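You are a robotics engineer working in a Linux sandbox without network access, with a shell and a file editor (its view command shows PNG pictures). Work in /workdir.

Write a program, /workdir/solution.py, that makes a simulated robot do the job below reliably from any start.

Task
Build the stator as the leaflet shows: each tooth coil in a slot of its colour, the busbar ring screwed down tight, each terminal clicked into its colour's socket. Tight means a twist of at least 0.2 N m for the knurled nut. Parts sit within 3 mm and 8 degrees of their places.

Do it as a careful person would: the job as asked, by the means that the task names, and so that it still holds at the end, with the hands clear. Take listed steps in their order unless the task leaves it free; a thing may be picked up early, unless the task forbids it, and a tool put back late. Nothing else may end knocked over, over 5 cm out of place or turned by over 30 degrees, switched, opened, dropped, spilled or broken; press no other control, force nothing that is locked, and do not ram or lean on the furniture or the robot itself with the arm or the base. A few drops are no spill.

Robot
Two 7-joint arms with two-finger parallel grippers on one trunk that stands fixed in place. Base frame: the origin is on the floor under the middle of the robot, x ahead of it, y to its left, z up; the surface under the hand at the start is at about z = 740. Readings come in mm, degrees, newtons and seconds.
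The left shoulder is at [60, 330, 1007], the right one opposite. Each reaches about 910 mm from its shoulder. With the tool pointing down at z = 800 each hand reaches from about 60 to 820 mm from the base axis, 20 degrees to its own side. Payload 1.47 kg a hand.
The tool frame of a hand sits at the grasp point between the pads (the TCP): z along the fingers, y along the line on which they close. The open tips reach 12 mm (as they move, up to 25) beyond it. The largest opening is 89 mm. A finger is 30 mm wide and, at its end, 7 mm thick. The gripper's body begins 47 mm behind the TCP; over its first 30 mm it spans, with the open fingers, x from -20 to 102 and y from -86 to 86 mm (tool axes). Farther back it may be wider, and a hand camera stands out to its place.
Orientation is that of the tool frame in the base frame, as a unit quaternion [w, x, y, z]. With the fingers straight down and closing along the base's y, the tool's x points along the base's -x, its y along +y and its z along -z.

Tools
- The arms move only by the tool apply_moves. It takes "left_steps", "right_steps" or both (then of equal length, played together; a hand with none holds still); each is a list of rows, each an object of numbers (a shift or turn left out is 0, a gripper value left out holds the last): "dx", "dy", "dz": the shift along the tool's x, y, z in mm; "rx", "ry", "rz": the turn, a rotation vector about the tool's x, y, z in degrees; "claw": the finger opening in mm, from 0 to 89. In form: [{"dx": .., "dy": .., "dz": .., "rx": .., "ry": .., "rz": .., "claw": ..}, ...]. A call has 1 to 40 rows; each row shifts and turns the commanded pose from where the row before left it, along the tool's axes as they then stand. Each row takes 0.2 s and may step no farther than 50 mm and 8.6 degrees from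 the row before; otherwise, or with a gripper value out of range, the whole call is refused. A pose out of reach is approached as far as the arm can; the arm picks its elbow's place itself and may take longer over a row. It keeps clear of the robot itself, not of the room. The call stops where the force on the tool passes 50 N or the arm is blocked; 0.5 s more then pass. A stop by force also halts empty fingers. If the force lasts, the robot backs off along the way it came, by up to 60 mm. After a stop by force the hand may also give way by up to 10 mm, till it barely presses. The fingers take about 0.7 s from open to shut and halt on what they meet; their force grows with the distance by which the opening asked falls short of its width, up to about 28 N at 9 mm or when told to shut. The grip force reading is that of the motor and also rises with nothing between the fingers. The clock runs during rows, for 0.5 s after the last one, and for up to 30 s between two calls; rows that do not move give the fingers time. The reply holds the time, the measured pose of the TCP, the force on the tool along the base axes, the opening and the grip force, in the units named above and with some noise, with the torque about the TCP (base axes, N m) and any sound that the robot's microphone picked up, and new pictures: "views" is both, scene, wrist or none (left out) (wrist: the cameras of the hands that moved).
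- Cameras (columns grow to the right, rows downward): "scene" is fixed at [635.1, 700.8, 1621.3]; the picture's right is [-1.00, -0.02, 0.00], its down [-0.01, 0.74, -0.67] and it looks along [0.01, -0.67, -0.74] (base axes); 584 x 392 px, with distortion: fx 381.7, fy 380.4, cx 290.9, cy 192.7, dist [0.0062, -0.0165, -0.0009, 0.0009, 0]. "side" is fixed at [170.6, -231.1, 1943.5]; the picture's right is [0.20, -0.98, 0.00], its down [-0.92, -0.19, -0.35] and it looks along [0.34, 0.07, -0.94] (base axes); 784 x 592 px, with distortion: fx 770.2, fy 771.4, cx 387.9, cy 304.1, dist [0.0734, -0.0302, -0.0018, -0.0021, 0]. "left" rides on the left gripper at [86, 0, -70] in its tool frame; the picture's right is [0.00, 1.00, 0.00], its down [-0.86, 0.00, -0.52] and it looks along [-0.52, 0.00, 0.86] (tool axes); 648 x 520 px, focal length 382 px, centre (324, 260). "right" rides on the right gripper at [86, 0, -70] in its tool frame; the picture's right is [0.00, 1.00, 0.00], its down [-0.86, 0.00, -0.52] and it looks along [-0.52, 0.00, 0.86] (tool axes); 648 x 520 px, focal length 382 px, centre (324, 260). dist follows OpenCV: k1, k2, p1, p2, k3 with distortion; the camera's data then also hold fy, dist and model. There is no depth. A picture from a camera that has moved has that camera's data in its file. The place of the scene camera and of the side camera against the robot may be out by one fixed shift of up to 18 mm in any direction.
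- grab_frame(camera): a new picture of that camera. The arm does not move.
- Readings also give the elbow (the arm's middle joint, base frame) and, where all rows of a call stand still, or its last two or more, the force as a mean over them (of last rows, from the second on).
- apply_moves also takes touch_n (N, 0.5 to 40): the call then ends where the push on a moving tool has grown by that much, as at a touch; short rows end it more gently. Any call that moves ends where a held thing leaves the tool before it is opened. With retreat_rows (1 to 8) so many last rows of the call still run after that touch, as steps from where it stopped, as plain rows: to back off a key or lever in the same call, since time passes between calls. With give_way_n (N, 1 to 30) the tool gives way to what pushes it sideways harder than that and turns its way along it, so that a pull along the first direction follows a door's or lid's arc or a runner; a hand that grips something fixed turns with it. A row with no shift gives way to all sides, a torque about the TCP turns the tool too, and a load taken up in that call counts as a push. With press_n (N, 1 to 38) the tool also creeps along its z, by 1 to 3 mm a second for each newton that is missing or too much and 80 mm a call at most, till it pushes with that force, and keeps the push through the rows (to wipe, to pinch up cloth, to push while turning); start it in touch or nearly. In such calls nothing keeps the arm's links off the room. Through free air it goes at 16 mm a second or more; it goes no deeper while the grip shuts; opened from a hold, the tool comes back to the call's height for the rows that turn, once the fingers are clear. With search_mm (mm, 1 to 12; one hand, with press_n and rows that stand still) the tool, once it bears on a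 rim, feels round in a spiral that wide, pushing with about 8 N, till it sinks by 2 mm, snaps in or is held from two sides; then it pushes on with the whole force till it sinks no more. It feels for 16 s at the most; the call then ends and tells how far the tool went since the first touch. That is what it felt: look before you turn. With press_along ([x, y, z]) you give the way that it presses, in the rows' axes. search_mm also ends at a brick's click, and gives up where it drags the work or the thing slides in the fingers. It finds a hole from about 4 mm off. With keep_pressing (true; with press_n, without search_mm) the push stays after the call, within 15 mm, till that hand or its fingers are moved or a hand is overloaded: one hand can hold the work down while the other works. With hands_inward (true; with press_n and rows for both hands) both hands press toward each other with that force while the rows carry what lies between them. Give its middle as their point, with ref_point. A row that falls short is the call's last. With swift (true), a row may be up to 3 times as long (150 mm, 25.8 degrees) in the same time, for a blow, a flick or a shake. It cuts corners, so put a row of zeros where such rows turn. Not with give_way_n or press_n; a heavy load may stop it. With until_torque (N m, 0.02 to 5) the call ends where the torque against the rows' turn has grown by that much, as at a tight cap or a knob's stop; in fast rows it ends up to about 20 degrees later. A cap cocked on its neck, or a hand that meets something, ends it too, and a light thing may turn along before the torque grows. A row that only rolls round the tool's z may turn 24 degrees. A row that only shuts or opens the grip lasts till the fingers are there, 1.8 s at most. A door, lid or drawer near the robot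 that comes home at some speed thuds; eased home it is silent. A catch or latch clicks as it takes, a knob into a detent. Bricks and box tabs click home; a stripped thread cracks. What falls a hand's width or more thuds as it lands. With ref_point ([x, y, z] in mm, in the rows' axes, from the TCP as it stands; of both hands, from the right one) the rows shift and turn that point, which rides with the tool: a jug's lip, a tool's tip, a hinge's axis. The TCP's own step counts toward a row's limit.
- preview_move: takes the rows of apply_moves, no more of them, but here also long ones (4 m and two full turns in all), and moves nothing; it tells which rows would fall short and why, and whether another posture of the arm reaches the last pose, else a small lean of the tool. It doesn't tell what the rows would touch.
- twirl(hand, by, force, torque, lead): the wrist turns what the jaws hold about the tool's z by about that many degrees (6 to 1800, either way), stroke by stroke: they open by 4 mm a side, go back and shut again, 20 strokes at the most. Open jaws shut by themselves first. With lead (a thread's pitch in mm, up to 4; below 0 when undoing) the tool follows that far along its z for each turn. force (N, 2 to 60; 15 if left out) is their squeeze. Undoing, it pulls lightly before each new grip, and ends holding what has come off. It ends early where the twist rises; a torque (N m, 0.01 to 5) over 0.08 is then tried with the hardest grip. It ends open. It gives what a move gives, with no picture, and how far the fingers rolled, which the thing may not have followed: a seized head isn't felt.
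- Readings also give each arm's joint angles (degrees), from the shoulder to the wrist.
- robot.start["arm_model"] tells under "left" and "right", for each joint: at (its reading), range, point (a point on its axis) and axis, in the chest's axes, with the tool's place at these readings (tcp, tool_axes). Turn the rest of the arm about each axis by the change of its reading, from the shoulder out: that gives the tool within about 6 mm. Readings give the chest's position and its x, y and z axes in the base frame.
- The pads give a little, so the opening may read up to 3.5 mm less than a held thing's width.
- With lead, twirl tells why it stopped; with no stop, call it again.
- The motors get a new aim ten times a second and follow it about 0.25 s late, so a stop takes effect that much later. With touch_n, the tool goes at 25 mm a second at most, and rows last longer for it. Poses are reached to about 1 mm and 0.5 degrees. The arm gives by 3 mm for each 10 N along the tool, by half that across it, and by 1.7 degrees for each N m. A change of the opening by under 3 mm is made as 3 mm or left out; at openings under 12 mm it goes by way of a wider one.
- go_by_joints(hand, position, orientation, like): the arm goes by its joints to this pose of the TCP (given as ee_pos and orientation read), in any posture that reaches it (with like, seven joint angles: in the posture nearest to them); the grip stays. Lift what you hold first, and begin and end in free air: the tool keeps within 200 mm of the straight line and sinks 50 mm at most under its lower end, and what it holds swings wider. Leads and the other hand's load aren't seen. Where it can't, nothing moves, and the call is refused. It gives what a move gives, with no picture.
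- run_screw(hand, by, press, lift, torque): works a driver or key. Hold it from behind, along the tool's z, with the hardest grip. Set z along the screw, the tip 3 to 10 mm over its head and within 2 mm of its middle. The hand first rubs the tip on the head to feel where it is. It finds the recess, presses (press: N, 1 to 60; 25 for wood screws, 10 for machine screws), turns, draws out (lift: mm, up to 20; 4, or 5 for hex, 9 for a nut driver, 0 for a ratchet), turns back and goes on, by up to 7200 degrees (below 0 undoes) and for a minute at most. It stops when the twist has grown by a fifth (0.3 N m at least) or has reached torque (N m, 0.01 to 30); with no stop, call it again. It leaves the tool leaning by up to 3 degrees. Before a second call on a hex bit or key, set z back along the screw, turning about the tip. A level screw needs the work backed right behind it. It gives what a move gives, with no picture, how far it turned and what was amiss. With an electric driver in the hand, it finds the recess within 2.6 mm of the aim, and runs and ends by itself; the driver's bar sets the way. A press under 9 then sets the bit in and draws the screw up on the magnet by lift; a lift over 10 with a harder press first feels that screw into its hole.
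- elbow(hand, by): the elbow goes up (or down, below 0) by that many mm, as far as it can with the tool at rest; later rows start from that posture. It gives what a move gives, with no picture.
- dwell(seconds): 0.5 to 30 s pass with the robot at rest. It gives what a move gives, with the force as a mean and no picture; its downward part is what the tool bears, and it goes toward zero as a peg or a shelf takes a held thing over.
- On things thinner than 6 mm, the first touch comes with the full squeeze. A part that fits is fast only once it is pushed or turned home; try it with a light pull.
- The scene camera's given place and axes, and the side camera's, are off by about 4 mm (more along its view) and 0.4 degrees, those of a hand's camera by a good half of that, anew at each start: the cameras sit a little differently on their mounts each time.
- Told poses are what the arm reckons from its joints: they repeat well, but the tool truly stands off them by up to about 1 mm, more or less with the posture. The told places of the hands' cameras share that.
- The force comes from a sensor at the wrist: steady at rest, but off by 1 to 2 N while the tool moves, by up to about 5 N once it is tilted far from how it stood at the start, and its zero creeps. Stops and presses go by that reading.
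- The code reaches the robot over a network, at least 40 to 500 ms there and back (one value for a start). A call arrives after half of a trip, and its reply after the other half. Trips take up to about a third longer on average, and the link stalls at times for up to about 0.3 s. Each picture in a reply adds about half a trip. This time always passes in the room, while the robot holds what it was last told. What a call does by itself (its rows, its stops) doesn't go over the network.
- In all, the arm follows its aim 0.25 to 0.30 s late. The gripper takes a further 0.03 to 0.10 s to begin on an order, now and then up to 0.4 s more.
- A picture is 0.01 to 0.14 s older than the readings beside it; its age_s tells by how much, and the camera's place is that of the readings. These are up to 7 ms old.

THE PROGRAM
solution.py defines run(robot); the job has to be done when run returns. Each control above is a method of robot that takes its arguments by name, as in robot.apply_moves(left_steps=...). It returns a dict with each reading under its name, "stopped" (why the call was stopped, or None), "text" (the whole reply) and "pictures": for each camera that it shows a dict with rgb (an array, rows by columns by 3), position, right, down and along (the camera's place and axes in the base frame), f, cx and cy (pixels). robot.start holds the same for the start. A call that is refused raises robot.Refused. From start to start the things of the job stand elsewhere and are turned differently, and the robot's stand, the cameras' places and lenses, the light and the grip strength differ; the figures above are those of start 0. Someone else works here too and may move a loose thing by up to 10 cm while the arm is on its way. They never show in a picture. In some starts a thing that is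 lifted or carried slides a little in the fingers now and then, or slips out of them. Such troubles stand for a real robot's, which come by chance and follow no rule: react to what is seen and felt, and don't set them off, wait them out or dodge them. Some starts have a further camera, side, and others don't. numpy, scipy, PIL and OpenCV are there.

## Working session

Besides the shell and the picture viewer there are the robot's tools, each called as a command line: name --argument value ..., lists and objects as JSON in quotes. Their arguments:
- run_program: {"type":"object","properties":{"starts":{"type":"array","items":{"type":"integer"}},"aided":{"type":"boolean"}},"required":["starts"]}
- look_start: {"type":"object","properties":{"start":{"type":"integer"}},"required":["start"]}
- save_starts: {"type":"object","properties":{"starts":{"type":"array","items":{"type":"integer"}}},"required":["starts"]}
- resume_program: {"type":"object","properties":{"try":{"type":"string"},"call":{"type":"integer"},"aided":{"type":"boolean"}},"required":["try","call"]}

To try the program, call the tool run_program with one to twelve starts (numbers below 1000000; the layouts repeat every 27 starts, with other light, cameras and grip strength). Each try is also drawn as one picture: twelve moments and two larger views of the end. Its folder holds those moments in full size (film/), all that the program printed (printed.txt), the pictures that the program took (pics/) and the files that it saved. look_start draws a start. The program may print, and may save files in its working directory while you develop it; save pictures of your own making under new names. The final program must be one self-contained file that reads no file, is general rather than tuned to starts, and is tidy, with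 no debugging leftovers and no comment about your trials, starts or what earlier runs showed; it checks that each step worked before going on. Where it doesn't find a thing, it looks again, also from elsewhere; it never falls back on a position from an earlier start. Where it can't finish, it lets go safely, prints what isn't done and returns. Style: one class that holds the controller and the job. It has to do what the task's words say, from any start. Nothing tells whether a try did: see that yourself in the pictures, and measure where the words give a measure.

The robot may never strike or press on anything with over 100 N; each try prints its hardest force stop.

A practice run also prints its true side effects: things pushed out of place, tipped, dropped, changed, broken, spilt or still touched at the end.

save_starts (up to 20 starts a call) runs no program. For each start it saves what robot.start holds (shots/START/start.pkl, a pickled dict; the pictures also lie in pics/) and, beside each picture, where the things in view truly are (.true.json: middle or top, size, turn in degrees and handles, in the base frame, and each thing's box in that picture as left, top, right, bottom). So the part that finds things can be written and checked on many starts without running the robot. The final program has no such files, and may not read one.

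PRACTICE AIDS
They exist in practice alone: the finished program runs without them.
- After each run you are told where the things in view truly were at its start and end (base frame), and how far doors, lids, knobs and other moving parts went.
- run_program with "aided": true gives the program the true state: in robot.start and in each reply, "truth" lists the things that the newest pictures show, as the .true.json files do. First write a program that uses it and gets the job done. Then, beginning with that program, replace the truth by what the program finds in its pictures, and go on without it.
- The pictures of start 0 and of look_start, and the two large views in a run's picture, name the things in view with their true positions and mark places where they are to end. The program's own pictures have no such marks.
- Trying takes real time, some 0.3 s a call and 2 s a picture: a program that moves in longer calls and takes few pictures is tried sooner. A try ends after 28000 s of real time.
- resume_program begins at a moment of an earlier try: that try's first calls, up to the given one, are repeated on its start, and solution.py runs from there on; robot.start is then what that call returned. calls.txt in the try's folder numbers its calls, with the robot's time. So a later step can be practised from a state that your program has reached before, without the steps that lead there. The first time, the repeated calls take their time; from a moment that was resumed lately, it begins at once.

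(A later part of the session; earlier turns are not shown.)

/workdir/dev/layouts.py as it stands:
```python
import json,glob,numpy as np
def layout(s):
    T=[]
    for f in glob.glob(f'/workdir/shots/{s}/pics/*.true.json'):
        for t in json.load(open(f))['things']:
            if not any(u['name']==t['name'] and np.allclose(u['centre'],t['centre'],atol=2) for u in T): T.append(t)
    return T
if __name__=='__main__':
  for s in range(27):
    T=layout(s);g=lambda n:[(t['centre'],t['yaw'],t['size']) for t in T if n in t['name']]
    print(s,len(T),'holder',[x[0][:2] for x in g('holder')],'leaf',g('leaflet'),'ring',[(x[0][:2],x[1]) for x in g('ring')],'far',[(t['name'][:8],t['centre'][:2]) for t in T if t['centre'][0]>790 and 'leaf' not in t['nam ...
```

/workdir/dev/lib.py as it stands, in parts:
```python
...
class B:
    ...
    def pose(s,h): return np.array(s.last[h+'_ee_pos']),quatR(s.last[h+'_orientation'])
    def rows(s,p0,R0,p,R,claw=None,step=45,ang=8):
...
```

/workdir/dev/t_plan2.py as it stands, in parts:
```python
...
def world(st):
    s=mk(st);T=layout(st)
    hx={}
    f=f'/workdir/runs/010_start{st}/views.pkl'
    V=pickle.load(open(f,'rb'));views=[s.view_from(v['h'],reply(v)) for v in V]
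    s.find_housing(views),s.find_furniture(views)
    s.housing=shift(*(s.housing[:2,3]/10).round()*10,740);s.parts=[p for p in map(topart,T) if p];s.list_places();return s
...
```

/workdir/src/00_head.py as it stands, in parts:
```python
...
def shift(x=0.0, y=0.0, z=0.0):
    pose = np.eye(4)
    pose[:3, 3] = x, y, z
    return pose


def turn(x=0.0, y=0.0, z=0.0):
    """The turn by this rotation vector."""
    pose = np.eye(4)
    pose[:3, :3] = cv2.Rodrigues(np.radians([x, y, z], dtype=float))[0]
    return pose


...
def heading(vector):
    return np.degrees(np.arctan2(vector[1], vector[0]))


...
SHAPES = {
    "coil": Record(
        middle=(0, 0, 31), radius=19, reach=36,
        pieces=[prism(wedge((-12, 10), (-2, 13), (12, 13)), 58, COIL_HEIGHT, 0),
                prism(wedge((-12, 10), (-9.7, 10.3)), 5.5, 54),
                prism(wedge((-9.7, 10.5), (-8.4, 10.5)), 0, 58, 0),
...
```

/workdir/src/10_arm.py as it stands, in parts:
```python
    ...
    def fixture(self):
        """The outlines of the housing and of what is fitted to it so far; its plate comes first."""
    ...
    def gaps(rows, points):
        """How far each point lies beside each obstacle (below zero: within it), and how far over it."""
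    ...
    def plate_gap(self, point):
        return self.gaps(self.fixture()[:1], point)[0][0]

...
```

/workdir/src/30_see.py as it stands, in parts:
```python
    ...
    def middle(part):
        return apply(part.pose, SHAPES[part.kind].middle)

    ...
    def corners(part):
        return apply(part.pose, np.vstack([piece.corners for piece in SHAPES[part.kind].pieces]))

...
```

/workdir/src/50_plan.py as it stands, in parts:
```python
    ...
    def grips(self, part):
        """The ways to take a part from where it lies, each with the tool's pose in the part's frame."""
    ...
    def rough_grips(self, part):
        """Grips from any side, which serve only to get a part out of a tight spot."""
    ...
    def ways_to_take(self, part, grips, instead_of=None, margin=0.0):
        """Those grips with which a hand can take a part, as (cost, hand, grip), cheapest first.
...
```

```bash
cd /workdir && cat src/60_job.py; cat dev/tail.py; cat dev/mk.sh
```

```text
    # ------------------------------------------------------------------ taking and setting down

    def approach(self, hand, part, goal):
        """Brings the open hand over a part for a close look, and returns its height over the goal.
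        The camera gets a steep view, and of the ring one that takes in the socket discs."""
        aside = apply(part.pose, (0, SOCKET_OFFSET, 0)) - goal[:3, 3] if part.kind == "ring" else (0, 0)
        steep = shift(*aside[:2]) @ goal @ turn(y=-min(0, pitch_of(goal) + 12))
        least = 110 if part.kind == "ring" else 50 if self.middle(part)[2] > self.table + 25 else 66
        pose = steep if self.reaches(hand, shift(z=least) @ steep, shift(z=CARRY_HEIGHT) @ steep) else goal
        hover = next((height for height in range(least, int(CARRY_HEIGHT), 15) if self.clearance(
            shift(z=height) @ np.array([pose, goal]), self.hand_balls(WIDE_OPEN), self.obstacles(), self.table
        ).min() > 12), CARRY_HEIGHT)
        self.work_with(hand)
        self.travel(hand, shift(z=CARRY_HEIGHT) @ pose)
        self.line(hand, shift(z=hover) @ pose, claw=WIDE_OPEN)
        return hover

    def look_again(self, hand, part):
        """The part as the hand's camera now shows it, provided that it still lies as it did."""
        self.parts = [other for other in self.parts if other is not part]
        self.note([self.snap(hand)], self.middle(part), 130)
        for seen in self.parts:
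            if sort_of(seen) == sort_of(part) and np.linalg.norm(self.middle(seen) - self.middle(part)) < 15:
                if self.is_round(part.kind, part.pose) and self.is_round(part.kind, seen.pose):
                    seen.pose[:3, :3] = part.pose[:3, :3]
                if angle_between(seen.pose, part.pose) < 20:
                    return seen
        raise RuntimeError(f"the {part.kind} does not lie as it was last seen")

    def come_down(self, plan):
        """Lowers the fingers to the plan's part after a close look at it. Returns the part as then
        seen, and by how much the fingers stopped short."""
        hand, grip = plan.hand, plan.grip
        self.failures.append(plan.part.pose @ grip.pose)
        hover = self.approach(hand, plan.part, plan.part.pose @ grip.pose)
        part = self.look_again(hand, plan.part)
        goal = part.pose @ grip.pose
        if np.isinf(self.judge(hand, goal[None], hover, grip, self.obstacles(without=part), -1.0)[0]):
            raise RuntimeError(f"the chosen grip does not reach the {part.kind}")
        if plan.action == self.fit_part and part.score < SURE_MATCH:
            raise RuntimeError(f"the {part.kind} is not seen clearly enough to be fitted")
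        self.parts = [other for other in self.parts if other is not part]
        over = self.corners(part)[:, 2].max() + 12 - apply(goal, self.finger_points(grip.opening))[:, 2].min()
        self.line(hand, shift(z=hover) @ goal, claw=grip.opening)
        self.line(hand, shift(z=min(hover, over)) @ goal)
        return part, self.lower(hand, goal)

    def pick(self, plan):
        """Takes the plan's part and lifts it to the carrying height."""
        hand, grip, arm = plan.hand, plan.grip, self.arms[plan.hand]
        part, short = self.come_down(plan)
        if short > (3 if plan.action == self.fit_part else 5):
            raise RuntimeError(f"a finger met something on its way down to the {part.kind}")
        if self.reply["stopped"]:
            self.rise(hand, 1.0)
        self.set_claw(hand, 0)
        width = self.opening(hand)
        if width > 5 and (plan.action != self.fit_part or abs(width - grip.width) < 2.5):
            arm.load = Record(kind=part.kind, colour=part.colour, width=width, source=part.pose,
                              grip=np.linalg.inv(part.pose) @ arm.aim)
        if not (arm.load and self.rise(hand, 12, touch=10)):
            self.let_go(hand, grip.opening - width)
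            raise RuntimeError(f"the fingers did not get a proper hold of the {part.kind}")
        self.rise_clear(hand)

    def held(self, hand):
        load = self.arms[hand].load
        return Record(pose=load.grip, width=load.width, opening=load.width + 13)

    def let_go(self, hand, by=8.0):
        self.arms[hand].load = None
        self.set_claw(hand, self.opening(hand) + by)

    def set_down(self, hand, rest, anyway=False):
        """Lowers the held part till it bears on the bench, and lets go of it there."""
        load = self.arms[hand].load
        goal = self.setting_down(load.kind, rest[None], self.held(hand))[0]
        self.travel(hand, shift(z=CARRY_HEIGHT) @ goal)
        self.lower(hand, shift(z=22) @ goal, step=5.0)
        short = self.measured(hand)[2, 3] - goal[2, 3] if self.reply["stopped"] else self.lower(hand, goal, step=2.5)
        if short > 12 and not anyway:
            raise RuntimeError(f"something is in the way where the {load.kind} was to be set down")
        self.let_go(hand, 13)
        self.rise_clear(hand)

    def move_part(self, plan):
        self.pick(plan)
        self.set_down(plan.hand, plan.rest)
        self.parts.append(Record(kind=plan.part.kind, colour=plan.part.colour, pose=plan.rest,
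                                 level=self.table, score=1.0))

    def drag_part(self, plan):
        hand = plan.hand
        part, _ = self.come_down(plan)
        if not self.reply["stopped"]:
            self.lower(hand, shift(z=-8) @ self.arms[hand].aim, touch=2.0, step=2.0)
        self.rise(hand, -DRAG_DEPTH)
        self.line(hand, shift(*plan.slide) @ self.arms[hand].aim, step=5.0, touch=15)
        self.rise(hand, 15, step=3.0)
        self.search(self.middle(part) + plan.slide, 0)

    def put_back(self):
        """Sets down whatever a hand still holds where it came from, and lifts the hands clear."""
        for hand, arm in self.arms.items():
            if arm.load:
                self.set_down(hand, arm.load.source, anyway=True)
            self.rise_clear(hand)

    # ------------------------------------------------------------------ fitting

    def droop(self, hand):
        """By how much the held part has swung about the line of the pads."""
        view, load = self.snap(hand), self.arms[hand].load
        pivot = shift(*apply(np.linalg.inv(load.grip), (0, 0, 4)))
        poses = {angle: view.tool @ pivot @ turn(y=-angle) @ np.linalg.inv(load.grip @ pivot)
                 for angle in range(-20, 91, 5)}
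        corners = np.vstack([self.corners(Record(kind=load.kind, pose=pose)) for pose in poses.values()])
        window = self.window(view, load, self.project(view, corners), 2)
        return max(poses, key=lambda angle: self.match(window, load.kind, poses[angle]))

    def carry_over(self, plan):
        """Brings the held part over its place; returns the tool pose at which it is to be let go."""
        hand, kind, grip = plan.hand, plan.place.kind, self.held(plan.hand)
        goal = self.letting_go(kind, self.arms[hand].housing @ plan.place.pose @ turn(z=plan.spin), grip)
        lift = self.lift_over(kind, goal[None], grip)[0]
        if kind == "terminal" and self.reaches(hand, shift(z=100) @ goal):
            lift = 100
        self.travel(hand, shift(z=lift) @ goal)
        if abs(self.opening(hand) - grip.width) > 3 or kind == "terminal" and self.droop(hand) > 15:
            raise RuntimeError(f"the {kind} has shifted in the fingers")
        return goal

    def sink(self, hand, goal, hover, slack, offsets, touch=4.0):
        """Lowers the held part till it is within slack of a goal. Where it sticks higher up, these
        offsets (x, y and a turn about the housing's axis) are tried one after the other."""
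        centre = shift(*self.housing[:3, 3])
        for x, y, *yaw in offsets:
            aim = shift(x, y) @ centre @ turn(z=sum(yaw)) @ np.linalg.inv(centre) @ goal
            self.line(hand, shift(z=hover) @ aim)
            short = self.lower(hand, aim, touch, step=3.0)
            if short < slack:
                return
            hover = short + 3
            self.rise(hand, 3)
        raise RuntimeError(f"the {self.arms[hand].load.kind} does not go into its place")

    def insert_coil(self, hand, goal):
        self.sink(hand, goal, COIL_HEIGHT, 20, spiral(1.6))
        self.let_go(hand)
        self.rise(hand, 22)

    def insert_ring(self, hand, goal):
        offsets = [(*point, yaw) for yaw in (0, 1, -1) for point in spiral(1.4)]
        self.sink(hand, goal, STUD_TOP - POST_TOP + 12, 12, offsets)
        self.let_go(hand, 12)
        self.rise(hand, 25)

    def insert_nut(self, hand, goal):
        self.sink(hand, goal, STUD_TOP - THREAD_START + 10, 6.5, spiral(1.8), touch=6.0)
        self.let_go(hand)

    def insert_terminal(self, hand, goal):
        self.sounds = self.sounds.replace("snap", "")
        self.sink(hand, shift(z=2.5) @ goal, TERMINAL_LENGTH - TERMINAL_BODY + 7, 3, spiral(1.4))
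        self.lower(hand, shift(z=-25) @ self.arms[hand].aim, touch=CLICK_FORCE, step=2.0)
        if "snap" not in self.sounds:
            raise RuntimeError("the terminal does not click")
        self.let_go(hand)
        self.rise(hand, 35)

    def feel(self, hand, place, point, force):
        """Presses the shut fingertips on a point of a place; returns how much too high that is."""
        arm = self.arms[hand]
        pitch = pitch_of(arm.aim)
        goal = self.pad_pose(apply(arm.housing @ place.pose, point), heading(arm.aim[:3, 0]),
                             pitch * (abs(pitch) > 2), 1.0, 0)
        self.line(hand, shift(z=max(10, arm.aim[2, 3] - goal[2, 3])) @ goal, claw=0)
        depth = 4 + force
        return self.lower(hand, shift(z=-depth) @ goal, touch=force, step=2.5) - depth

    def press_home(self, hand, place, point):
        """Checks by touch that a part is down in its place, with a firm push if it is not yet."""
        height = self.feel(hand, place, point, 6)
        if height > 1.5:
            height = self.feel(hand, place, point, 20)
        if abs(height) > 2:
            raise RuntimeError(f"the {place.kind} is not down in its place")

    def stand_over(self, place, height):
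        """Brings the better placed hand upright over a place. Returns it, and the tool pose that has
        the fingertips this much over the place."""
        options = []
        for hand, arm in self.arms.items():
            point = apply(arm.housing @ place.pose, (0, 0, 0)) + (0, 0, height + self.fingertip(25.6))
            pose = tool(point, heading(point - arm.shoulder))
            cost = self.inverse(hand, np.array([pose, shift(z=35) @ pose]))[1].max()
            options.append((cost + np.linalg.norm(point - arm.shoulder) / 1000 + 0.3 * arm.parked, hand, pose))
        _, hand, pose = min(options, key=lambda option: option[0])
        self.work_with(hand)
        self.travel(hand, shift(z=35) @ pose)
        return hand, pose

    def twirl_tight(self, hand, pose):
        """Turns the nut between the fingers, and tells whether it got tight."""
        for _ in range(5):
            self.take_reply(hand, self.robot.twirl(hand=hand, by=1080, force=15, torque=NUT_TORQUE, lead=THREAD_PITCH))
            self.arms[hand].aim = self.measured(hand)
            if "rose to the torque" in self.reply["text"]:
                return True
            self.line(hand, tool(pose[:3, 3], heading(self.measured(hand)[:3, 0])))
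        return False

    def tighten(self, place):
        """Runs a nut down its stud till it is tight, and feels that it then sits on the ring."""
        for _ in range(3):
            hand, pose = self.stand_over(place, 5)
            self.set_claw(hand, 38)
            tight = self.lower(hand, pose) < 2 and self.twirl_tight(hand, pose)
            self.rise(hand, 25)
            height = self.feel(hand, place, 13.5 * self.arms[hand].aim[:3, 1] + (0, 0, NUT_HEIGHT), 4)
            if tight and abs(height) < 1.5:
                return
            if height < -3:
                break
        raise RuntimeError("the nut is not tight on the ring")

    def click_home(self, place):
        """Presses a terminal that stands in its socket till it is home."""
        hand, _ = self.stand_over(place, 0)
        if abs(self.feel(hand, place, (0, 0, 0), CLICK_FORCE)) > 1.3:
            raise RuntimeError(f"the {place.colour} terminal is not in its socket")

    def fit_part(self, plan):
        """Takes a part, puts it into its place and makes sure of it there."""
        hand, place = plan.hand, plan.place
        self.pick(plan)
        goal, dropped = self.carry_over(plan), False
        try:
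            {"coil": self.insert_coil, "ring": self.insert_ring, "nut": self.insert_nut,
             "terminal": self.insert_terminal}[place.kind](hand, goal)
        except RuntimeError:
            if self.arms[hand].load:
                raise
            dropped = True      # right over its place, so it may have fallen into it
            self.rise_clear(hand)
        if place.kind == "nut":
            self.tighten(place)
        elif place.kind != "terminal":
            self.press_home(hand, place, (0, 0, COIL_HEIGHT) if place.kind == "coil" else (0, 48, RING_HEIGHT))
        elif dropped:
            self.click_home(place)
        place.filled, self.failures = True, []

    def check_terminals(self):
        """Presses the fitted terminals home again if one was heard to come loose."""
        if "pop" in self.sounds:
            for place in self.places:
                if place.kind == "terminal" and place.filled:
                    place.filled = False
                    self.click_home(place)
                    place.filled = True
            self.sounds = ""

    # ------------------------------------------------------------------ the job

    def list_places(self):
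        def place(kind, colour, pose):
            return Record(kind=kind, colour=colour, pose=pose, filled=False)

        self.places = [place("coil", colour, turn(z=40 * index) @ shift(SLOT_RADIUS, 0, BORE_FLOOR))
                       for colour in COLOURS for index in range(9) if self.slot_colours[index] == colour]
        self.places += [place("ring", None, RING_SEAT)]
        self.places += [place("nut", None, shift(*stud, RING_TOP)) for stud in STUDS]
        self.places += [place("terminal", COLOURS[index], RING_SEAT @ shift(
            (index - 1) * SOCKET_SPACING, SOCKET_OFFSET, RING_HEIGHT + TERMINAL_BODY) @ turn(x=180))
            for index in (2, 1, 0)]

    def open_places(self):
        return [place for place in self.places if not place.filled]

    def advance(self, attempt):
        """Fits the next part of the leaflet, or does what brings that nearer."""
        todo = self.open_places()
        plan = self.plan([place for place in todo if sort_of(place) == sort_of(todo[0])])
        if plan:
            plan.action(plan)
        else:
            self.failures = []
            self.note(self.survey(attempt))

    def assemble(self):
        """Works through the places. After a trouble the hand is emptied and lost parts are looked for."""
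        attempt, fewest, spot = 0, len(self.places), None
        while attempt < 16:
            try:
                if spot is not None:
                    self.put_back()
                    self.search(spot, attempt)
                    spot = None
                if self.open_places():
                    self.advance(attempt)
                self.check_terminals()
            except self.troubles as trouble:
                print("Trouble:", trouble)
                busy = min(HANDS, key=lambda hand: self.arms[hand].parked)
                spot = np.r_[self.measured(busy)[:2, 3], self.table]
            left = len(self.open_places())
            if left == 0 and spot is None:
                return
            attempt, fewest = (0, left) if left < fewest else (attempt + 1, fewest)

    def withdraw(self):
        for _ in range(3):
            try:
                self.put_back()
                for hand in HANDS:
                    self.park(hand)
                return
            except self.troubles as trouble:
                print("Trouble:", trouble)

    def build(self):
        for _ in range(3):
            try:
                self.get_bearings()
            except self.troubles as trouble:
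                print("Trouble:", trouble)
                continue
            self.list_places()
            self.assemble()
            break
        self.withdraw()
        undone = [" ".join(filter(None, sort_of(place)[::-1])) for place in self.open_places()]
        print("Not done: the whole job." if not self.places else
              f"Not done: {', '.join(undone)}." if undone else "The stator is built.")


def run(robot):
    StatorBuilder(robot).build()


import sys, pickle, traceback, time
Refused=KeyError
class Spy:
    def __init__(s, robot):
        s.r=robot; s.start=robot.start; s.Refused=robot.Refused; s.n=0; s.log=open('log.txt','w',buffering=1); s.b=None
        s.rec=open('rec.pkl','wb'); pickle.dump(('start',{},robot.start),s.rec)
    def state(s,b,hand,a):
        with open('state.pkl','ab') as f: pickle.dump(dict(n=s.n,hand=hand,a=a,d={k:v for k,v in b.__dict__.items() if k not in('robot','reply','troubles')}),f)
    def __getattr__(s,name):
        f=getattr(s.r,name)
        def call(**kw):
            st=[fr.name for fr in traceback.extract_stack()[:-1] if fr.filename==__file__ or 'solution' in fr.filename]
            st='>'.join(x for x in st if x not in('run','build','play','call','<listcomp>','<module>','assemble','advance','hold_still','fit_part','come_down'))
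            try: r=f(**kw)
            except s.Refused as e:
                s.log.write(f'REFUSED {name} {st} {e}\n'); pickle.dump((name,kw,('refused',str(e))),s.rec); raise
            s.n+=1
            h=kw.get('hand') or ('left' if 'left_steps' in kw else 'right')
            rows=kw.get(h+'_steps',[])
            ex=[l for l in r['text'].split('\n') if not l.startswith(('time','left_','right_','chest','stopped: None')) and len(l)<600]
            s.log.write(f"{s.n} t={r['time']:.0f} {h[0].upper()} {st} n={len(rows)} p={r[h+'_ee_pos']} F={r[h+'_force']} w={r[h+'_grip_width']} {'STOP '+r['stopped'].split(':')[-1][:34] if r['stopped'] else ''} {' | '.join(x for x in ex if 'heard' in x or name=='twirl' or 'search' in x)[:300]}\n")
            pickle.dump((name,kw,r),s.rec); s.rec.flush()
            return r
        return call
class Dev(StatorBuilder):
    def true_off(s,part):
        T=[t for t in s.reply.get('truth',[]) if part.kind in t['name'] and (part.colour or '') in t['name'] and 'holder' not in t['name']]
        if not T: return None
        c=apply(part.pose,{'coil':(2.9,0,31),'ring':(5,13.4,6),'nut':(0,0,7),'terminal':(0,0,16.75)}[part.kind])
        t=min(T,key=lambda t:np.linalg.norm(c-t['centre']))
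        return (t['centre']-c).round(1).tolist(),'yaw',None if part.kind in('nut','terminal') else round((t['yaw']-heading(part.pose[:3,0])+180)%360-180,1),'tilt',t['tilt']
    def inhand(s,hand,tag):
        L=s.arms[hand].load
        dbg(tag,L.kind,L.colour,s.true_off(Record(kind=L.kind,colour=L.colour,pose=s.measured(hand)@np.linalg.inv(L.grip))))
    def droop(s,hand):
        d=super().droop(hand);s.inhand(hand,f'DROOP {d}');s.robot.state(s,hand,());return d
    def look_again(s,hand,part):
        s.robot.state(s,hand,(part,));return super().look_again(hand,part)
    def plan(s,places):
        t0=time.process_time();p=super().plan(places)
        dbg('PLAN',sort_of(places[0]),p and (sort_of(p.part),s.middle(p.part).round().tolist(),p.hand,round(pitch_of(p.part.pose@p.grip.pose)),round(getattr(p,'cost',0),1),'s',round(p.part.score,2),'fit' if hasattr(p,'place') else ('to',p.rest[:2,3].round().tolist()) if hasattr(p,'rest') else ('drag',p.slide.round().tolist())),'missing',dict(s.missing()),'n',len(s.parts),'cpu',round(time.process_time()-t0,1))
        return p
    def feel(s,*a):
        h=super().feel(*a);dbg('FEEL',a[1].kind,round(h,1));return h
def run(robot):
    spy=Spy(robot)
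    import builtins;troubles=[]
    def pr(*a,**k): spy.log.write('PRINT '+' '.join(map(str,a))+'\n'); a[0]=='Trouble:' or builtins.print(*a,**k); troubles.append(a[-1]) if a[0]=='Trouble:' else None
    globals()['print']=pr; globals()['dbg']=lambda *a: spy.log.write('DBG '+' '.join(map(str,a))+'\n')
    if 'RESUME' in globals(): b=Dev.__new__(Dev);b.robot=spy;b.reply=robot.start;b.troubles=(RuntimeError,robot.Refused)
    else: b=Dev(spy)
    spy.b=b; t0=time.process_time()
    try:
        if 'RESUME' in globals():
            f=open(f'/workdir/runs/{RESUME[0]}/state.pkl','rb')
            while (st:=pickle.load(f))['n']!=RESUME[1]: pass
            b.__dict__.update(st['d']);b.failures=[]
            for a in b.arms.values(): a.parked=False
            if 'before' in globals(): before(b)
            b.assemble();b.withdraw();print('open',len(b.open_places()))
        else: b.build()
    except Exception as e:
        spy.log.write(traceback.format_exc()); builtins.print('EXC',repr(e)[:200])
    builtins.print('calls',spy.n,'t',round(b.reply['time']),'cpu',round(time.process_time()-t0),'troubles',len(troubles))
#!/bin/sh
cd /workdir
if [ "$1" = final ]; then cat src/*.py > solution.py; else cat src/*.py dev/tail.py > solution.py; fi
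if [ "$1" = resume ]; then echo "RESUME=('$2',$3)" >> solution.py; [ -n "$4" ] && cat "$4" >> solution.py; fi
if [ "$1" = with ]; then cat "$2" >> solution.py; fi
python3 -m py_compile solution.py && wc -l solution.py
```

```bash
cd /workdir && ls dev runs | head -120 && cat dev/t_close.py | head -40 && cat dev/t_plan2.py && cat dev/sum.py
```

```text
dev:
__pycache__
ba.py
colstat.py
ed.py
layouts.py
lib.py
mk.sh
mont.py
off.py
pl.sh
rec.py
rect.py
slides.py
sum.py
t_close.py
t_lying.py
t_plan.py
t_plan2.py
t_see.py
t_see2.py
tail.py
vis.py
zoom.py

runs:
003_start0
004_start0
005_start0
006_start0
007_start0
008_start0
009_start0
010_start1
010_start12
010_start13
010_start19
010_start2
010_start21
010_start22
010_start25
010_start3
010_start4
010_start7
010_start8
011_start0
012_start0
013_start1
013_start12
013_start13
013_start3
013_start5
013_start6
014_start12
015_start12
016_start28
016_start33
016_start39
016_start40
017_start28
017_start36
017_start37
017_start38
017_start41
017_start42
017_start43
017_start44
018_start44
019_start44
exec(open('/workdir/dev/off.py').read())
def states(run):
    f=open(f'/workdir/runs/{run}/state.pkl','rb');o=[]
    while True:
        try:o.append(pickle.load(f))
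        except EOFError: return o
def restored(rec,st):
    s=mk(rec);s.__dict__.update(st['d']);return s
def names(run): return {int(l.split()[0]):l.split()[3] for l in open(f'/workdir/runs/{run}/log.txt') if l[0].isdigit()}
def runs(pats): return [d.split('/')[-1] for p in pats for d in sorted(glob.glob(f'/workdir/runs/{p}*'))]
CEN={'coil':(2.9,0,31),'ring':(5,13.4,6),'nut':(0,0,7),'terminal':(0,0,16.75)}
if __name__=='__main__':
  E={};t0=time.time()
  for run in runs(sys.argv[1:]):
    rec=load(run);N=names(run)
    for st in states(run):
        i=st['n']+1
        if not st['a'] or i not in N: continue
        s=restored(rec,st);old=st['a'][0];v=vw(s,rec,i)
        T=[t for t in rec[i][2]['truth'] if old.kind in t['name'] and 'holder' not in t['name'] and (old.colour or '') in t['name'] and np.linalg.norm(t['centre']-s.middle(old))<25]
        if not T: continue
        t=T[0];key=old.kind+('_lying' if old.kind=='coil' and t['tilt']>20 else '')
        P=[p for p in s.find_parts(v,np.array(t['centre']),50) if sort_of(p)==sort_of(old) and np.linalg.norm(apply(p.pose,CEN[p.kind])-t['centre'])<15]
        if not P: print('MISS',run,i,t['name'],t['centre']);continue
        p=P[0];e=apply(p.pose,CEN[p.kind])-t['centre'];e=apply(turn(z=-heading(v.tool[:3,0])),e)
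        dy=0 if key in('nut','coil_lying') else (heading(p.pose[:3,2 if p.kind=='terminal' else 0])-t['yaw']+180)%360-180
        if key=='terminal': dy=(dy+45)%90-45
        if abs(dy)>4 or np.abs(e[:2]).max()>2.6: print('BAD',run,i,t['name'],e.round(1),round(dy),round(p.score,2),t['tilt'])
        else: E.setdefault(key,[]).append((*e[:2],dy,p.score))
  for k,e in E.items(): e=np.array(e);print(k,len(e),'mean',e.mean(0).round(2),'sd',e.std(0).round(2),'min',e[:,3].min().round(2))
  print(round(time.time()-t0))
exec(open('/workdir/dev/t_plan.py').read().split("if __name__")[0])
import json
def world(st):
    s=mk(st);T=layout(st)
    hx={}
    f=f'/workdir/runs/010_start{st}/views.pkl'
    V=pickle.load(open(f,'rb'));views=[s.view_from(v['h'],reply(v)) for v in V]
    s.find_housing(views),s.find_furniture(views)
    s.housing=shift(*(s.housing[:2,3]/10).round()*10,740);s.parts=[p for p in map(topart,T) if p];s.list_places();return s
if __name__=='__main__':
  for st in map(int,sys.argv[1:]):
    s=world(st);o=[];t0=time.time()
    nv=[len(s.viewpoints(h,apply(s.housing,(0,0,62)),245,[(-150,-12),(-80,12),(0,35),(0,0),(80,12),(150,-12),(50,35),(-50,35),(0,55)])) for h in HANDS]
    while todo:=s.open_places():
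        pl=s.plan([p for p in todo if sort_of(p)==sort_of(todo[0])])
        if pl is None: o.append('FAIL'+todo[0].kind);todo[0].filled=True;continue
        pl.place=getattr(pl,'place',None)
        if hasattr(pl,'slide'): pl.rest=shift(*pl.slide)@pl.part.pose;pl.cost=99
        pit=round(pitch_of(pl.part.pose@pl.grip.pose))
        o.append(f"{'*' if pl.place is None else ''}{pl.part.kind[0]}{pl.hand[0].upper()}{pit}/{pl.cost:.1f}")
        if pl.place is None: pl.part.pose=pl.rest
        else: pl.place.filled=True;s.parts=[p for p in s.parts if p is not pl.part]
        if len(o)>34: break
    print(st,nv,' '.join(o),round(time.time()-t0,1))
import sys,glob,re
for pat in sys.argv[1:]:
  for d in sorted(glob.glob(f'/workdir/runs/{pat}*')):
    L=open(d+'/log.txt').read().split('\n');o=[];last='';feel={};dr=[];tries={}
    for l in L:
        if l[:1].isdigit():
            last=l
            if 'heard' in l and 'snap' not in l: o.append(f"{l.split()[0]}:{l.split('heard: ')[1][:6]}")
            m=re.search(r'insert_(\w+)>sink>rise',l)
            if m: tries[m[1]]=tries.get(m[1],0)+1
        elif l.startswith('PRINT Trouble'):
            w=last.split();o.append(f"{w[0]}:{l[15:].replace('the ','')[:34]}"+(f"@{w[3].split('>')[0]}" if 'slipped' in l else ''))
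        elif l.startswith('DBG FEEL'): feel.setdefault(l.split()[2][0],[]).append(float(l.split()[3]))
        elif l.startswith('DBG DROOP'): dr.append(l.split()[2]+('/'+l.split()[-1][:-1] if 'tilt' in l else ''))
        elif l.startswith(('REFUSED','Traceback')): o.append(l[:60])
    print(d.split('/')[-1],'OK' if 'PRINT The stator is built.' in L else 'FAIL','; '.join(o),'| feel',{k:(min(v),max(v)) for k,v in feel.items()},'droop',' '.join(dr),'retries',tries)
```

```bash
cd /workdir && cat dev/off.py | head -30; cat dev/t_plan.py | head -30; cat dev/rec.py; grep -n "PLAN" runs/017_start44/log.txt | tail -22 | cut -c1-200; grep -n -B6 -A6 "STOP.*50\|force" runs/019_start44/log.txt | cut -c1-220 | head -50
```

```text
import sys,pickle,time,glob;sys.path.insert(0,'/workdir/dev')
exec(''.join(open(f).read() for f in sorted(glob.glob('/workdir/src/*.py'))))
from rec import load
Refused=KeyError
class R: Refused=KeyError
def mk(rec):
    r=R();r.start=rec[0][2];return StatorBuilder(r)
def topart(t):
    k=[k for k in SHAPES if k in t['name']]
    if not k or 'holder' in t['name']: return None
    k=k[0];c=([c for c in COLOURS if t['name'].startswith(c)]+[None])[0];P=shift(*t['centre'][:2],740)@turn(z=t['yaw'] if k!='nut' else 0)
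    P=P@{'coil':shift(-2.9),'ring':shift(-5,-13.4),'nut':np.eye(4),'terminal':shift(-16.75)@SHAPES['terminal'].rests[0]}[k]
    return Record(kind=k,colour=c,pose=P,level=740.)
class Replay:
    Refused=KeyError
    def __init__(s,rec): s.rec=rec;s.start=rec[0][2];s.n=0
    def __getattr__(s,name):
        def call(**kw):
            s.n+=1;assert s.rec[s.n][0]==name,(s.n,name);return s.rec[s.n][2]
        return call
def bearings(rec):
    """offline bearings from the recorded pictures"""
    s=mk(rec);P=[(i,list(r[2]['pictures'])[0],r[2]) for i,r in enumerate(rec) if i and r[2].get('pictures')]
    it=iter(P);s.used=0
    def look_from(hand,pose):
        i,h,r=next(it);s.used=i;assert h==hand,(i,h,hand);return s.view_from(h,r)
    s.look_from=look_from;s.park=lambda h:None
    s.get_bearings();s.list_places();return s
def vw(s,rec,i): return s.view_from(list(rec[i][2]['pictures'])[0],rec[i][2])
import sys,pickle,time,glob;sys.path.insert(0,'/workdir/dev')
exec(''.join(open(f).read() for f in sorted(glob.glob('/workdir/src/*.py'))))
from layouts import layout
class R: Refused=KeyError
def mk(st):
    r=R();r.start=pickle.load(open(f'/workdir/shots/{st}/start.pkl','rb'));return StatorBuilder(r)
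def reply(v): return {'pictures':{v['h']:v},v['h']+'_ee_pos':v['tcp'][:3,3],v['h']+'_grip_width':v['w']}
def topart(t):
    k=[k for k in SHAPES if k in t['name']]
    if not k or 'holder' in t['name']: return None
    k=k[0];c=([c for c in COLOURS if t['name'].startswith(c)]+[None])[0];P=shift(*t['centre'][:2],740)@turn(z=t['yaw'] if k!='nut' else 0)
    P=P@{'coil':shift(-2.9),'ring':shift(-5,-13.4),'nut':np.eye(4),'terminal':shift(-16.75)@SHAPES['terminal'].rests[0]}[k]
    return Record(kind=k,colour=c,pose=P,level=740.,score=1)
if __name__=='__main__':
  for st in map(int,sys.argv[1:]):
    s=mk(st);V=pickle.load(open(f'/workdir/runs/010_start{st}/views.pkl','rb'));t0=time.time()
    views=[s.view_from(v['h'],reply(v)) for v in V]
    ok=s.find_housing(views),s.find_furniture(views);s.note(views)
    print(st,ok,s.housing[:2,3].round(),round(heading(s.housing[:3,0]),1),''.join(c[0] for c in s.slot_colours),np.round(s.furniture[:2],1)[:,:5].tolist(),len(s.parts),[len(s.viewpoints(h,apply(s.housing,(0,0,62)),245,[(-150,-12),(-80,12),(0,35),(0,0),(80,12),(150,-12)])) for h in HANDS],round(time.time()-t0,1))
    s.housing=shift(*(s.housing[:2,3]/10).round()*10,740);s.parts=[p for p in map(topart,layout(st)) if p];s.list_places();o=[];t0=time.time()
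    while todo:=[p for p in s.places if not p.filled]:
        pl=s.plan([p for p in todo if (p.kind,p.colour)==(todo[0].kind,todo[0].colour)])
        if pl is None: o.append('FAIL'+todo[0].kind);todo[0].filled=True;continue
        pit=round(np.degrees(np.arcsin((pl.part.pose@pl.grip.pose)[2,0])))
        o.append(f"{'*' if pl.place is None else ''}{pl.part.kind[0]}{pl.hand[0].upper()}{pit}/{pl.cost:.1f}")
        if pl.place is None: pl.part.pose=pl.rest
        else: pl.place.filled=True;s.parts=[p for p in s.parts if p is not pl.part]
        if len(o)>30: break
    print('   ',' '.join(o),round(time.time()-t0,1))
import pickle,glob,sys,numpy as np,cv2
def load(run):
    out=[];f=open(glob.glob(f'/workdir/runs/{run}/rec.pkl')[0] if '/' not in run else run,'rb')
    while True:
        try: r=pickle.load(f)
        except EOFError: break
        if not(isinstance(r[2],tuple)): out.append(r)
    return out
def pics(run,calls,out,cols=3,scale=0.6,crop=None):
    sys.path.insert(0,'/workdir/dev');from mont import mont
    R=load(run);ims=[list(R[c][2]['pictures'].values())[0]['rgb'][...,::-1] for c in calls]
    mont(ims,out,cols,scale,crop,[str(c) for c in calls])
if __name__=='__main__':
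    a=sys.argv
    if a[2]=='text':
        R=load(a[1])
        for c in a[3:]: print(c,{k:(v if not isinstance(v,list) or len(v)<3 else (len(v),v[0])) for k,v in R[int(c)][1].items()},R[int(c)][2]['text'][:1500])
    else: pics(a[1],list(map(int,a[5:])),'/tmp/m.png',int(a[2]),float(a[3]),None if a[4]=='-' else list(map(int,a[4].split(','))))
206:DBG PLAN ('coil', 'blue') (('coil', 'blue'), [392.0, 86.0, 772.0], 'left', 0, np.float64(1.1), 'fit') missing {} n 8 cpu 0.1
226:DBG PLAN ('coil', 'blue') (('coil', 'blue'), [860.0, 295.0, 772.0], 'left', 24, np.float64(4.0), 'fit') missing {} n 7 cpu 0.0
245:DBG PLAN ('ring', None) (('ring', None), [658.0, -321.0, 747.0], 'right', 0, np.float64(1.6), 'fit') missing {} n 6 cpu 0.0
265:DBG PLAN ('nut', None) (('nut', None), [387.0, 22.0, 748.0], 'right', 0, np.float64(0.4), 'fit') missing {} n 5 cpu 0.1
295:DBG PLAN ('nut', None) (('nut', None), [775.0, 67.0, 748.0], 'left', -24, np.float64(2.6), ('to', [525.0, 150.0])) missing {} n 4 cpu 1.0
314:DBG PLAN ('nut', None) (('nut', None), [525.0, 150.0, 748.0], 'right', 0, np.float64(0.4), 'fit') missing {} n 4 cpu 0.1
342:DBG PLAN ('terminal', 'blue') None missing {} n 3 cpu 0.5
365:DBG PLAN ('terminal', 'blue') None missing {} n 3 cpu 0.5
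384:DBG PLAN ('terminal', 'blue') None missing {} n 3 cpu 0.5
403:DBG PLAN ('terminal', 'blue') (('terminal', 'blue'), [690.0, 2.0, 759.0], 'left', 55, np.float64(2.8), 'fit') missing {} n 3 cpu 0.0
411:DBG PLAN ('terminal', 'blue') None missing {} n 3 cpu 0.5
429:DBG PLAN ('terminal', 'blue') None missing {} n 3 cpu 0.5
448:DBG PLAN ('terminal', 'blue') (('terminal', 'blue'), [690.0, 2.0, 759.0], 'left', 55, np.float64(2.8), 'fit') missing {} n 3 cpu 0.0
456:DBG PLAN ('terminal', 'blue') None missing {} n 3 cpu 0.5
474:DBG PLAN ('terminal', 'blue') None missing {} n 3 cpu 0.5
493:DBG PLAN ('terminal', 'blue') (('terminal', 'blue'), [690.0, 2.0, 759.0], 'left', 55, np.float64(2.8), 'fit') missing {} n 3 cpu 0.0
501:DBG PLAN ('terminal', 'blue') None missing {} n 3 cpu 0.5
519:DBG PLAN ('terminal', 'blue') None missing {} n 3 cpu 0.5
538:DBG PLAN ('terminal', 'blue') None missing {} n 3 cpu 0.5
557:DBG PLAN ('terminal', 'blue') None missing {} n 3 cpu 0.5
576:DBG PLAN ('terminal', 'blue') None missing {} n 3 cpu 0.5
595:DBG PLAN ('terminal', 'blue') (('terminal', 'blue'), [690.0, 2.0, 759.0], 'left', 55, np.float64(2.8), 'fit') missing {} n 3 cpu 0.0
1-1 t=996 R before>stand_over>work_with>park>travel>swing n=0 p=[380.1, -559.8, 1086.7] F=[0.3, -0.3, -0.7] w=88.8  
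2-2 t=997 L before>stand_over>travel>rise_clear>rise>line n=2 p=[689.9, 25.2, 886.4] F=[3.4, -1.0, -0.2] w=88.4  
3-3 t=999 L before>stand_over>travel>swing n=0 p=[576.4, 13.1, 912.2] F=[1.4, -0.2, -0.2] w=88.4  
4-4 t=1001 L before>stand_over>travel>swing n=0 p=[503.6, 39.6, 910.8] F=[-0.1, 0.6, 0.5] w=88.4  
5-5 t=1002 L before>feel>feel>line n=1 p=[503.5, 39.3, 910.6] F=[0.0, 0.7, 0.5] w=0.0  
6:6 t=1011 L before>feel>feel>lower>line n=40 p=[503.5, 38.8, 774.7] F=[-0.3, 0.6, 0.9] w=0.0 STOP  the force on the tool changed by  
7-DBG FEEL plate -0.7
8-PRINT plate (-75, 90) 9.342238305684305
9-7 t=1012 L before>rise_clear>rise>line n=4 p=[503.2, 39.9, 891.1] F=[-0.1, 0.6, 0.2] w=0.0  
10-8 t=1013 L before>stand_over>travel>swing n=0 p=[486.5, 55.3, 911.1] F=[-0.1, 0.7, 0.4] w=0.0  
11-9 t=1014 L before>feel>feel>line n=1 p=[486.6, 55.0, 910.7] F=[-0.2, 0.6, 0.7] w=0.0  
12:10 t=1022 L before>feel>feel>lower>line n=40 p=[486.7, 55.3, 774.7] F=[-0.4, 0.7, 0.8] w=0.0 STOP  the force on the tool changed by  
13-DBG FEEL plate -0.7
14-PRINT plate (-92, 106) 9.342238305684305
15-11 t=1024 L before>rise_clear>rise>line n=4 p=[485.8, 55.7, 891.2] F=[-0.5, 0.6, 0.1] w=0.0  
16-DBG PLAN ('terminal', 'blue') (('terminal', 'blue'), [690.0, 2.0, 759.0], 'left', 55, np.float64(2.8), 's', 0.9, 'fit') missing {} n 3 cpu 0.0
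17-12 t=1026 L pick>approach>travel>swing n=0 p=[568.8, 23.7, 904.7] F=[1.6, -0.2, 0.0] w=0.0  
18-13 t=1028 L pick>approach>travel>swing n=0 p=[689.9, 24.7, 904.6] F=[3.0, -1.0, -0.3] w=0.0  
--
27-20 t=1039 L drag_part>approach>travel>swing n=0 p=[694.5, 1.4, 911.0] F=[0.8, 0.1, 0.5] w=88.8  
28-21 t=1040 L drag_part>approach>line n=2 p=[694.5, 1.9, 865.8] F=[0.6, 0.0, 0.2] w=88.8  
29-22 t=1041 L drag_part>look_again>look_again>snap n=1 p=[694.6, 2.1, 865.8] F=[0.5, 0.2, 0.3] w=88.8  
30-23 t=1043 L drag_part>line n=4 p=[693.4, 0.9, 866.1] F=[1.8, -0.6, -0.2] w=0.0  
31-24 t=1044 L drag_part>line n=3 p=[693.9, 1.2, 797.5] F=[1.9, -0.3, 0.2] w=0.0  
32-25 t=1045 L drag_part>lower>line n=3 p=[694.0, 1.3, 784.6] F=[1.8, -0.7, 0.0] w=0.0  
33:26 t=1046 L drag_part>lower>line n=4 p=[693.6, 1.5, 784.2] F=[1.8, -1.1, 0.5] w=0.0 STOP  the force on the tool changed by  
34-27 t=1047 L drag_part>rise>line n=1 p=[694.8, 1.5, 784.1] F=[1.6, -0.5, 3.4] w=0.0  
35:28 t=1048 L drag_part>line n=15 p=[693.3, 13.9, 783.9] F=[1.2, -0.4, 0.7] w=0.0 STOP  the force on the tool passed its  
36-29 t=1050 L drag_part>rise>line n=5 p=[694.5, 14.6, 799.4] F=[1.8, -0.6, -0.1] w=0.0  
37-30 t=1052 L drag_part>search>look_at>look_from>travel>rise_clear>rise>line n=4 p=[694.2, 14.9, 895.7] F=[1.7, -0.7, -0.2] w=0.0  
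38-31 t=1054 L drag_part>search>look_at>look_from>travel>swing n=0 p=[733.8, 57.8, 966.4] F=[-0.1, 0.0, 0.8] w=0.0  
39-32 t=1056 L drag_part>search>look_at>look_from>set_claw n=1 p=[733.9, 58.3, 965.9] F=[-0.3, 0.3, 0.6] w=88.8  
40-33 t=1056 L drag_part>search>look_at>look_from>snap n=1 p=[733.9, 58.3, 965.9] F=[-0.1, 0.3, 0.7] w=88.8  
41-DBG PLAN ('terminal', 'blue') (('terminal', 'blue'), [694.0, -3.0, 749.0], 'left', 35, 0, 's', 0.86, ('drag', [0.0, 75.0, 0.0])) missing {} n 3 cpu 0.8
42-34 t=1060 L drag_part>approach>travel>swing n=0 p=[694.8, -0.3, 909.9] F=[1.9, -0.8, -0.2] w=88.8  
43-35 t=1061 L drag_part>approach>line n=2 p=[694.7, -0.1, 866.0] F=[1.9, -0.7, 0.0] w=88.8  
44-36 t=1062 L drag_part>look_again>look_again>snap n=1 p=[694.5, -0.1, 865.9] F=[1.8, -0.7, -0.2] w=88.8  
45-37 t=1063 L drag_part>line n=1 p=[695.7, -0.0, 865.3] F=[1.9, -0.6, -0.3] w=0.0  
46-38 t=1064 L drag_part>line n=3 p=[694.8, 0.9, 796.4] F=[1.7, -0.5, -0.6] w=0.0  
47-39 t=1066 L drag_part>lower>line n=3 p=[695.7, 0.7, 784.7] F=[1.9, -0.5, -0.2] w=0.0  
48:40 t=1067 L drag_part>lower>line n=4 p=[695.9, 0.7, 784.2] F=[1.7, -0.6, 0.2] w=0.0 STOP  the force on the tool changed by  
49-41 t=1067 L drag_part>rise>line n=1 p=[696.8, 0.7, 783.8] F=[1.5, -0.3, 3.6] w=0.0  
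50-42 t=1071 L drag_part>line n=16 p=[695.5, 75.5, 781.8] F=[1.9, -0.6, -0.2] w=0.0  
51-43 t=1073 L drag_part>rise>line n=5 p=[695.2, 76.6, 796.9] F=[1.8, -0.5, -0.2] w=0.0  
52-44 t=1074 L drag_part>search>look_at>look_from>travel>rise_clear>rise>line n=4 p=[695.7, 75.8, 896.3] F=[1.9, -0.6, 0.0] w=0.0  
53-45 t=1076 L drag_part>search>look_at>look_from>travel>swing n=0 p=[714.3, 66.2, 930.9] F=[0.8, 0.0, 0.1] w=0.0  
54-46 t=1078 L drag_part>search>look_at>look_from>travel>swing n=0 p=[737.2, 57.4, 966.6] F=[0.0, 0.4, 0.4] w=0.0  
--
68-59 t=1096 L carry_over>travel>swing n=0 p=[699.4, -6.3, 926.2] F=[2.9, -0.8, -0.5] w=14.8  
69-60 t=1098 L carry_over>travel>swing n=0 p=[684.5, -29.0, 937.6] F=[2.8, -0.8, -0.4] w=14.8  
```

```bash
cd /workdir && cat > dev/t_tight.py <<'EOF'
"""coverage of the grips for parts that lie against the plate, on it, or by the leaflet"""
exec(open('/workdir/dev/t_plan2.py').read().split("if __name__")[0])
def scatter(s,kind,where,rng):
    for _ in range(5000):
        rest=SHAPES[kind].rests[{'coil':rng.integers(1,5),'terminal':0,'nut':int(rng.random()<0.25),'ring':0}[kind]]
        xy=s.housing[:2,3]+rng.uniform(-170,170,2) if where!='leaf' else s.housing[:2,3]+rng.uniform((150,-150),(330,150))
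        yaw=rng.uniform(0,360)
        level=740.+10*(where=='plate')
        p=Record(kind=kind,colour={'nut':None,'ring':None}.get(kind,'blue'),pose=shift(*xy,level)@turn(z=yaw)@rest,level=level,score=1)
        C=s.corners(p);rows=s.fixture()
        g=s.gaps(rows[:1],C)[0].min()+2; other=s.gaps(rows[1:],C);other=np.maximum(*other).min()
        leaf=np.maximum(*s.gaps(s.furniture,C)).min()+2
        if where=='edge' and 0<g<4 and other>0 and leaf>0:
            if kind=='terminal' and rng.random()<0.9 and np.sort(s.gaps(rows[:1],C[48:96])[0].ravel()).reshape(-1)[0]+2>4: continue
            if kind=='terminal' and 8<yaw%90<82 and rng.random()<0.9: continue
            return p
        if where=='plate' and s.plate_gap(s.middle(p))<-4 and other>-1: return p
        if where=='leaf' and 0<leaf<4 and g>0: return p
if __name__=='__main__':
  rng=np.random.default_rng(1);W=[world(st) for st in (1,2,3,4,7,8,12,13,19,21,22,25)];N=int(sys.argv[1])
  for kind in sys.argv[2].split(','):
    for where in sys.argv[3].split(','):
      ok=0;bad=[];t0=time.time();n=0
      for s in W:
        s.parts=[]
        for p in s.places: p.filled={'coil':False,'nut':p.kind in('coil','ring'),'terminal':p.kind!='terminal' or p.colour!='red'}[kind]
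        for _ in range(N):
            p=scatter(s,kind,where,rng)
            if p is None: continue
            n+=1;s.parts=[p]
            if s.ways_to_take(p,s.grips(p)) or s.ways_to_take(p,s.rough_grips(p)): ok+=1
            else: bad.append((*(s.middle(p)-s.housing[:3,3])[:2].round().astype(int).tolist(),round(heading(p.pose[:3,2]))%180))
      print(kind,where,ok,'/',n,round(time.time()-t0),'s',bad[:14])
EOF
python3 dev/t_tight.py 5 terminal,nut,coil edge,plate,leaf
```

```text
Traceback (most recent call last):
  File "/workdir/dev/t_tight.py", line 2, in <module>
    exec(open('/workdir/dev/t_plan2.py').read().split("if __name__")[0])
    ~~~~^^^^^^^^^^^^^^^^^^^^^^^^^^^^^^^^^^^^^^^^^^^^^^^^^^^^^^^^^^^^^^^^
  File "<string>", line 1
    exec(open('/workdir/dev/t_plan.py').read().split("
                                                     ^
SyntaxError: unterminated string literal (detected at line 1)
```

```bash
cd /workdir && sed -i '2s/.*/exec(open("\/workdir\/dev\/t_plan2.py").read().split("\\nif __name__")[0])/' dev/t_tight.py && python3 dev/t_tight.py 5 terminal,nut,coil edge,plate,leaf
```

```text
terminal edge 53 / 60 15 s [(113, -56, 86), (114, -28, 96), (122, -52, 176), (121, 38, 6), (121, 67, 11), (122, -23, 24), (115, -12, 99)]
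terminal plate 53 / 60 9 s [(53, 82, 178), (-94, 26, 164), (-83, -35, 94), (93, -46, 44), (43, 80, 142), (61, -81, 47), (89, 66, 64)]
terminal leaf 19 / 60 16 s [(218, -28, 84), (209, 11, 155), (211, 26, 145), (212, -42, 136), (200, -109, 16), (209, 5, 93), (215, 70, 131), (215, 69, 5), (219, -56, 168), (216, 93, 162), (221, -149, 74), (218, -3, 121), (219, 162, 114), (217, 133, 132)]
nut edge 54 / 60 12 s [(118, 42, 0), (117, 30, 0), (121, -58, 0), (120, -86, 0), (120, -19, 36), (113, -36, 173)]
nut plate 53 / 60 11 s [(55, 77, 0), (48, 82, 0), (55, 77, 0), (-32, 86, 134), (101, -29, 0), (-89, 32, 0), (-28, -93, 0)]
nut leaf 22 / 60 12 s [(220, -136, 6), (212, -105, 0), (215, 20, 0), (203, -96, 0), (203, -122, 136), (204, -54, 137), (203, 2, 0), (201, -56, 59), (218, 95, 0), (219, -8, 0), (219, 63, 0), (219, 25, 0), (225, 116, 175), (222, 77, 159)]
coil edge 60 / 60 12 s []
coil plate 60 / 60 9 s []
coil leaf 58 / 60 8 s [(216, -12, 71), (216, -62, 100)]
```

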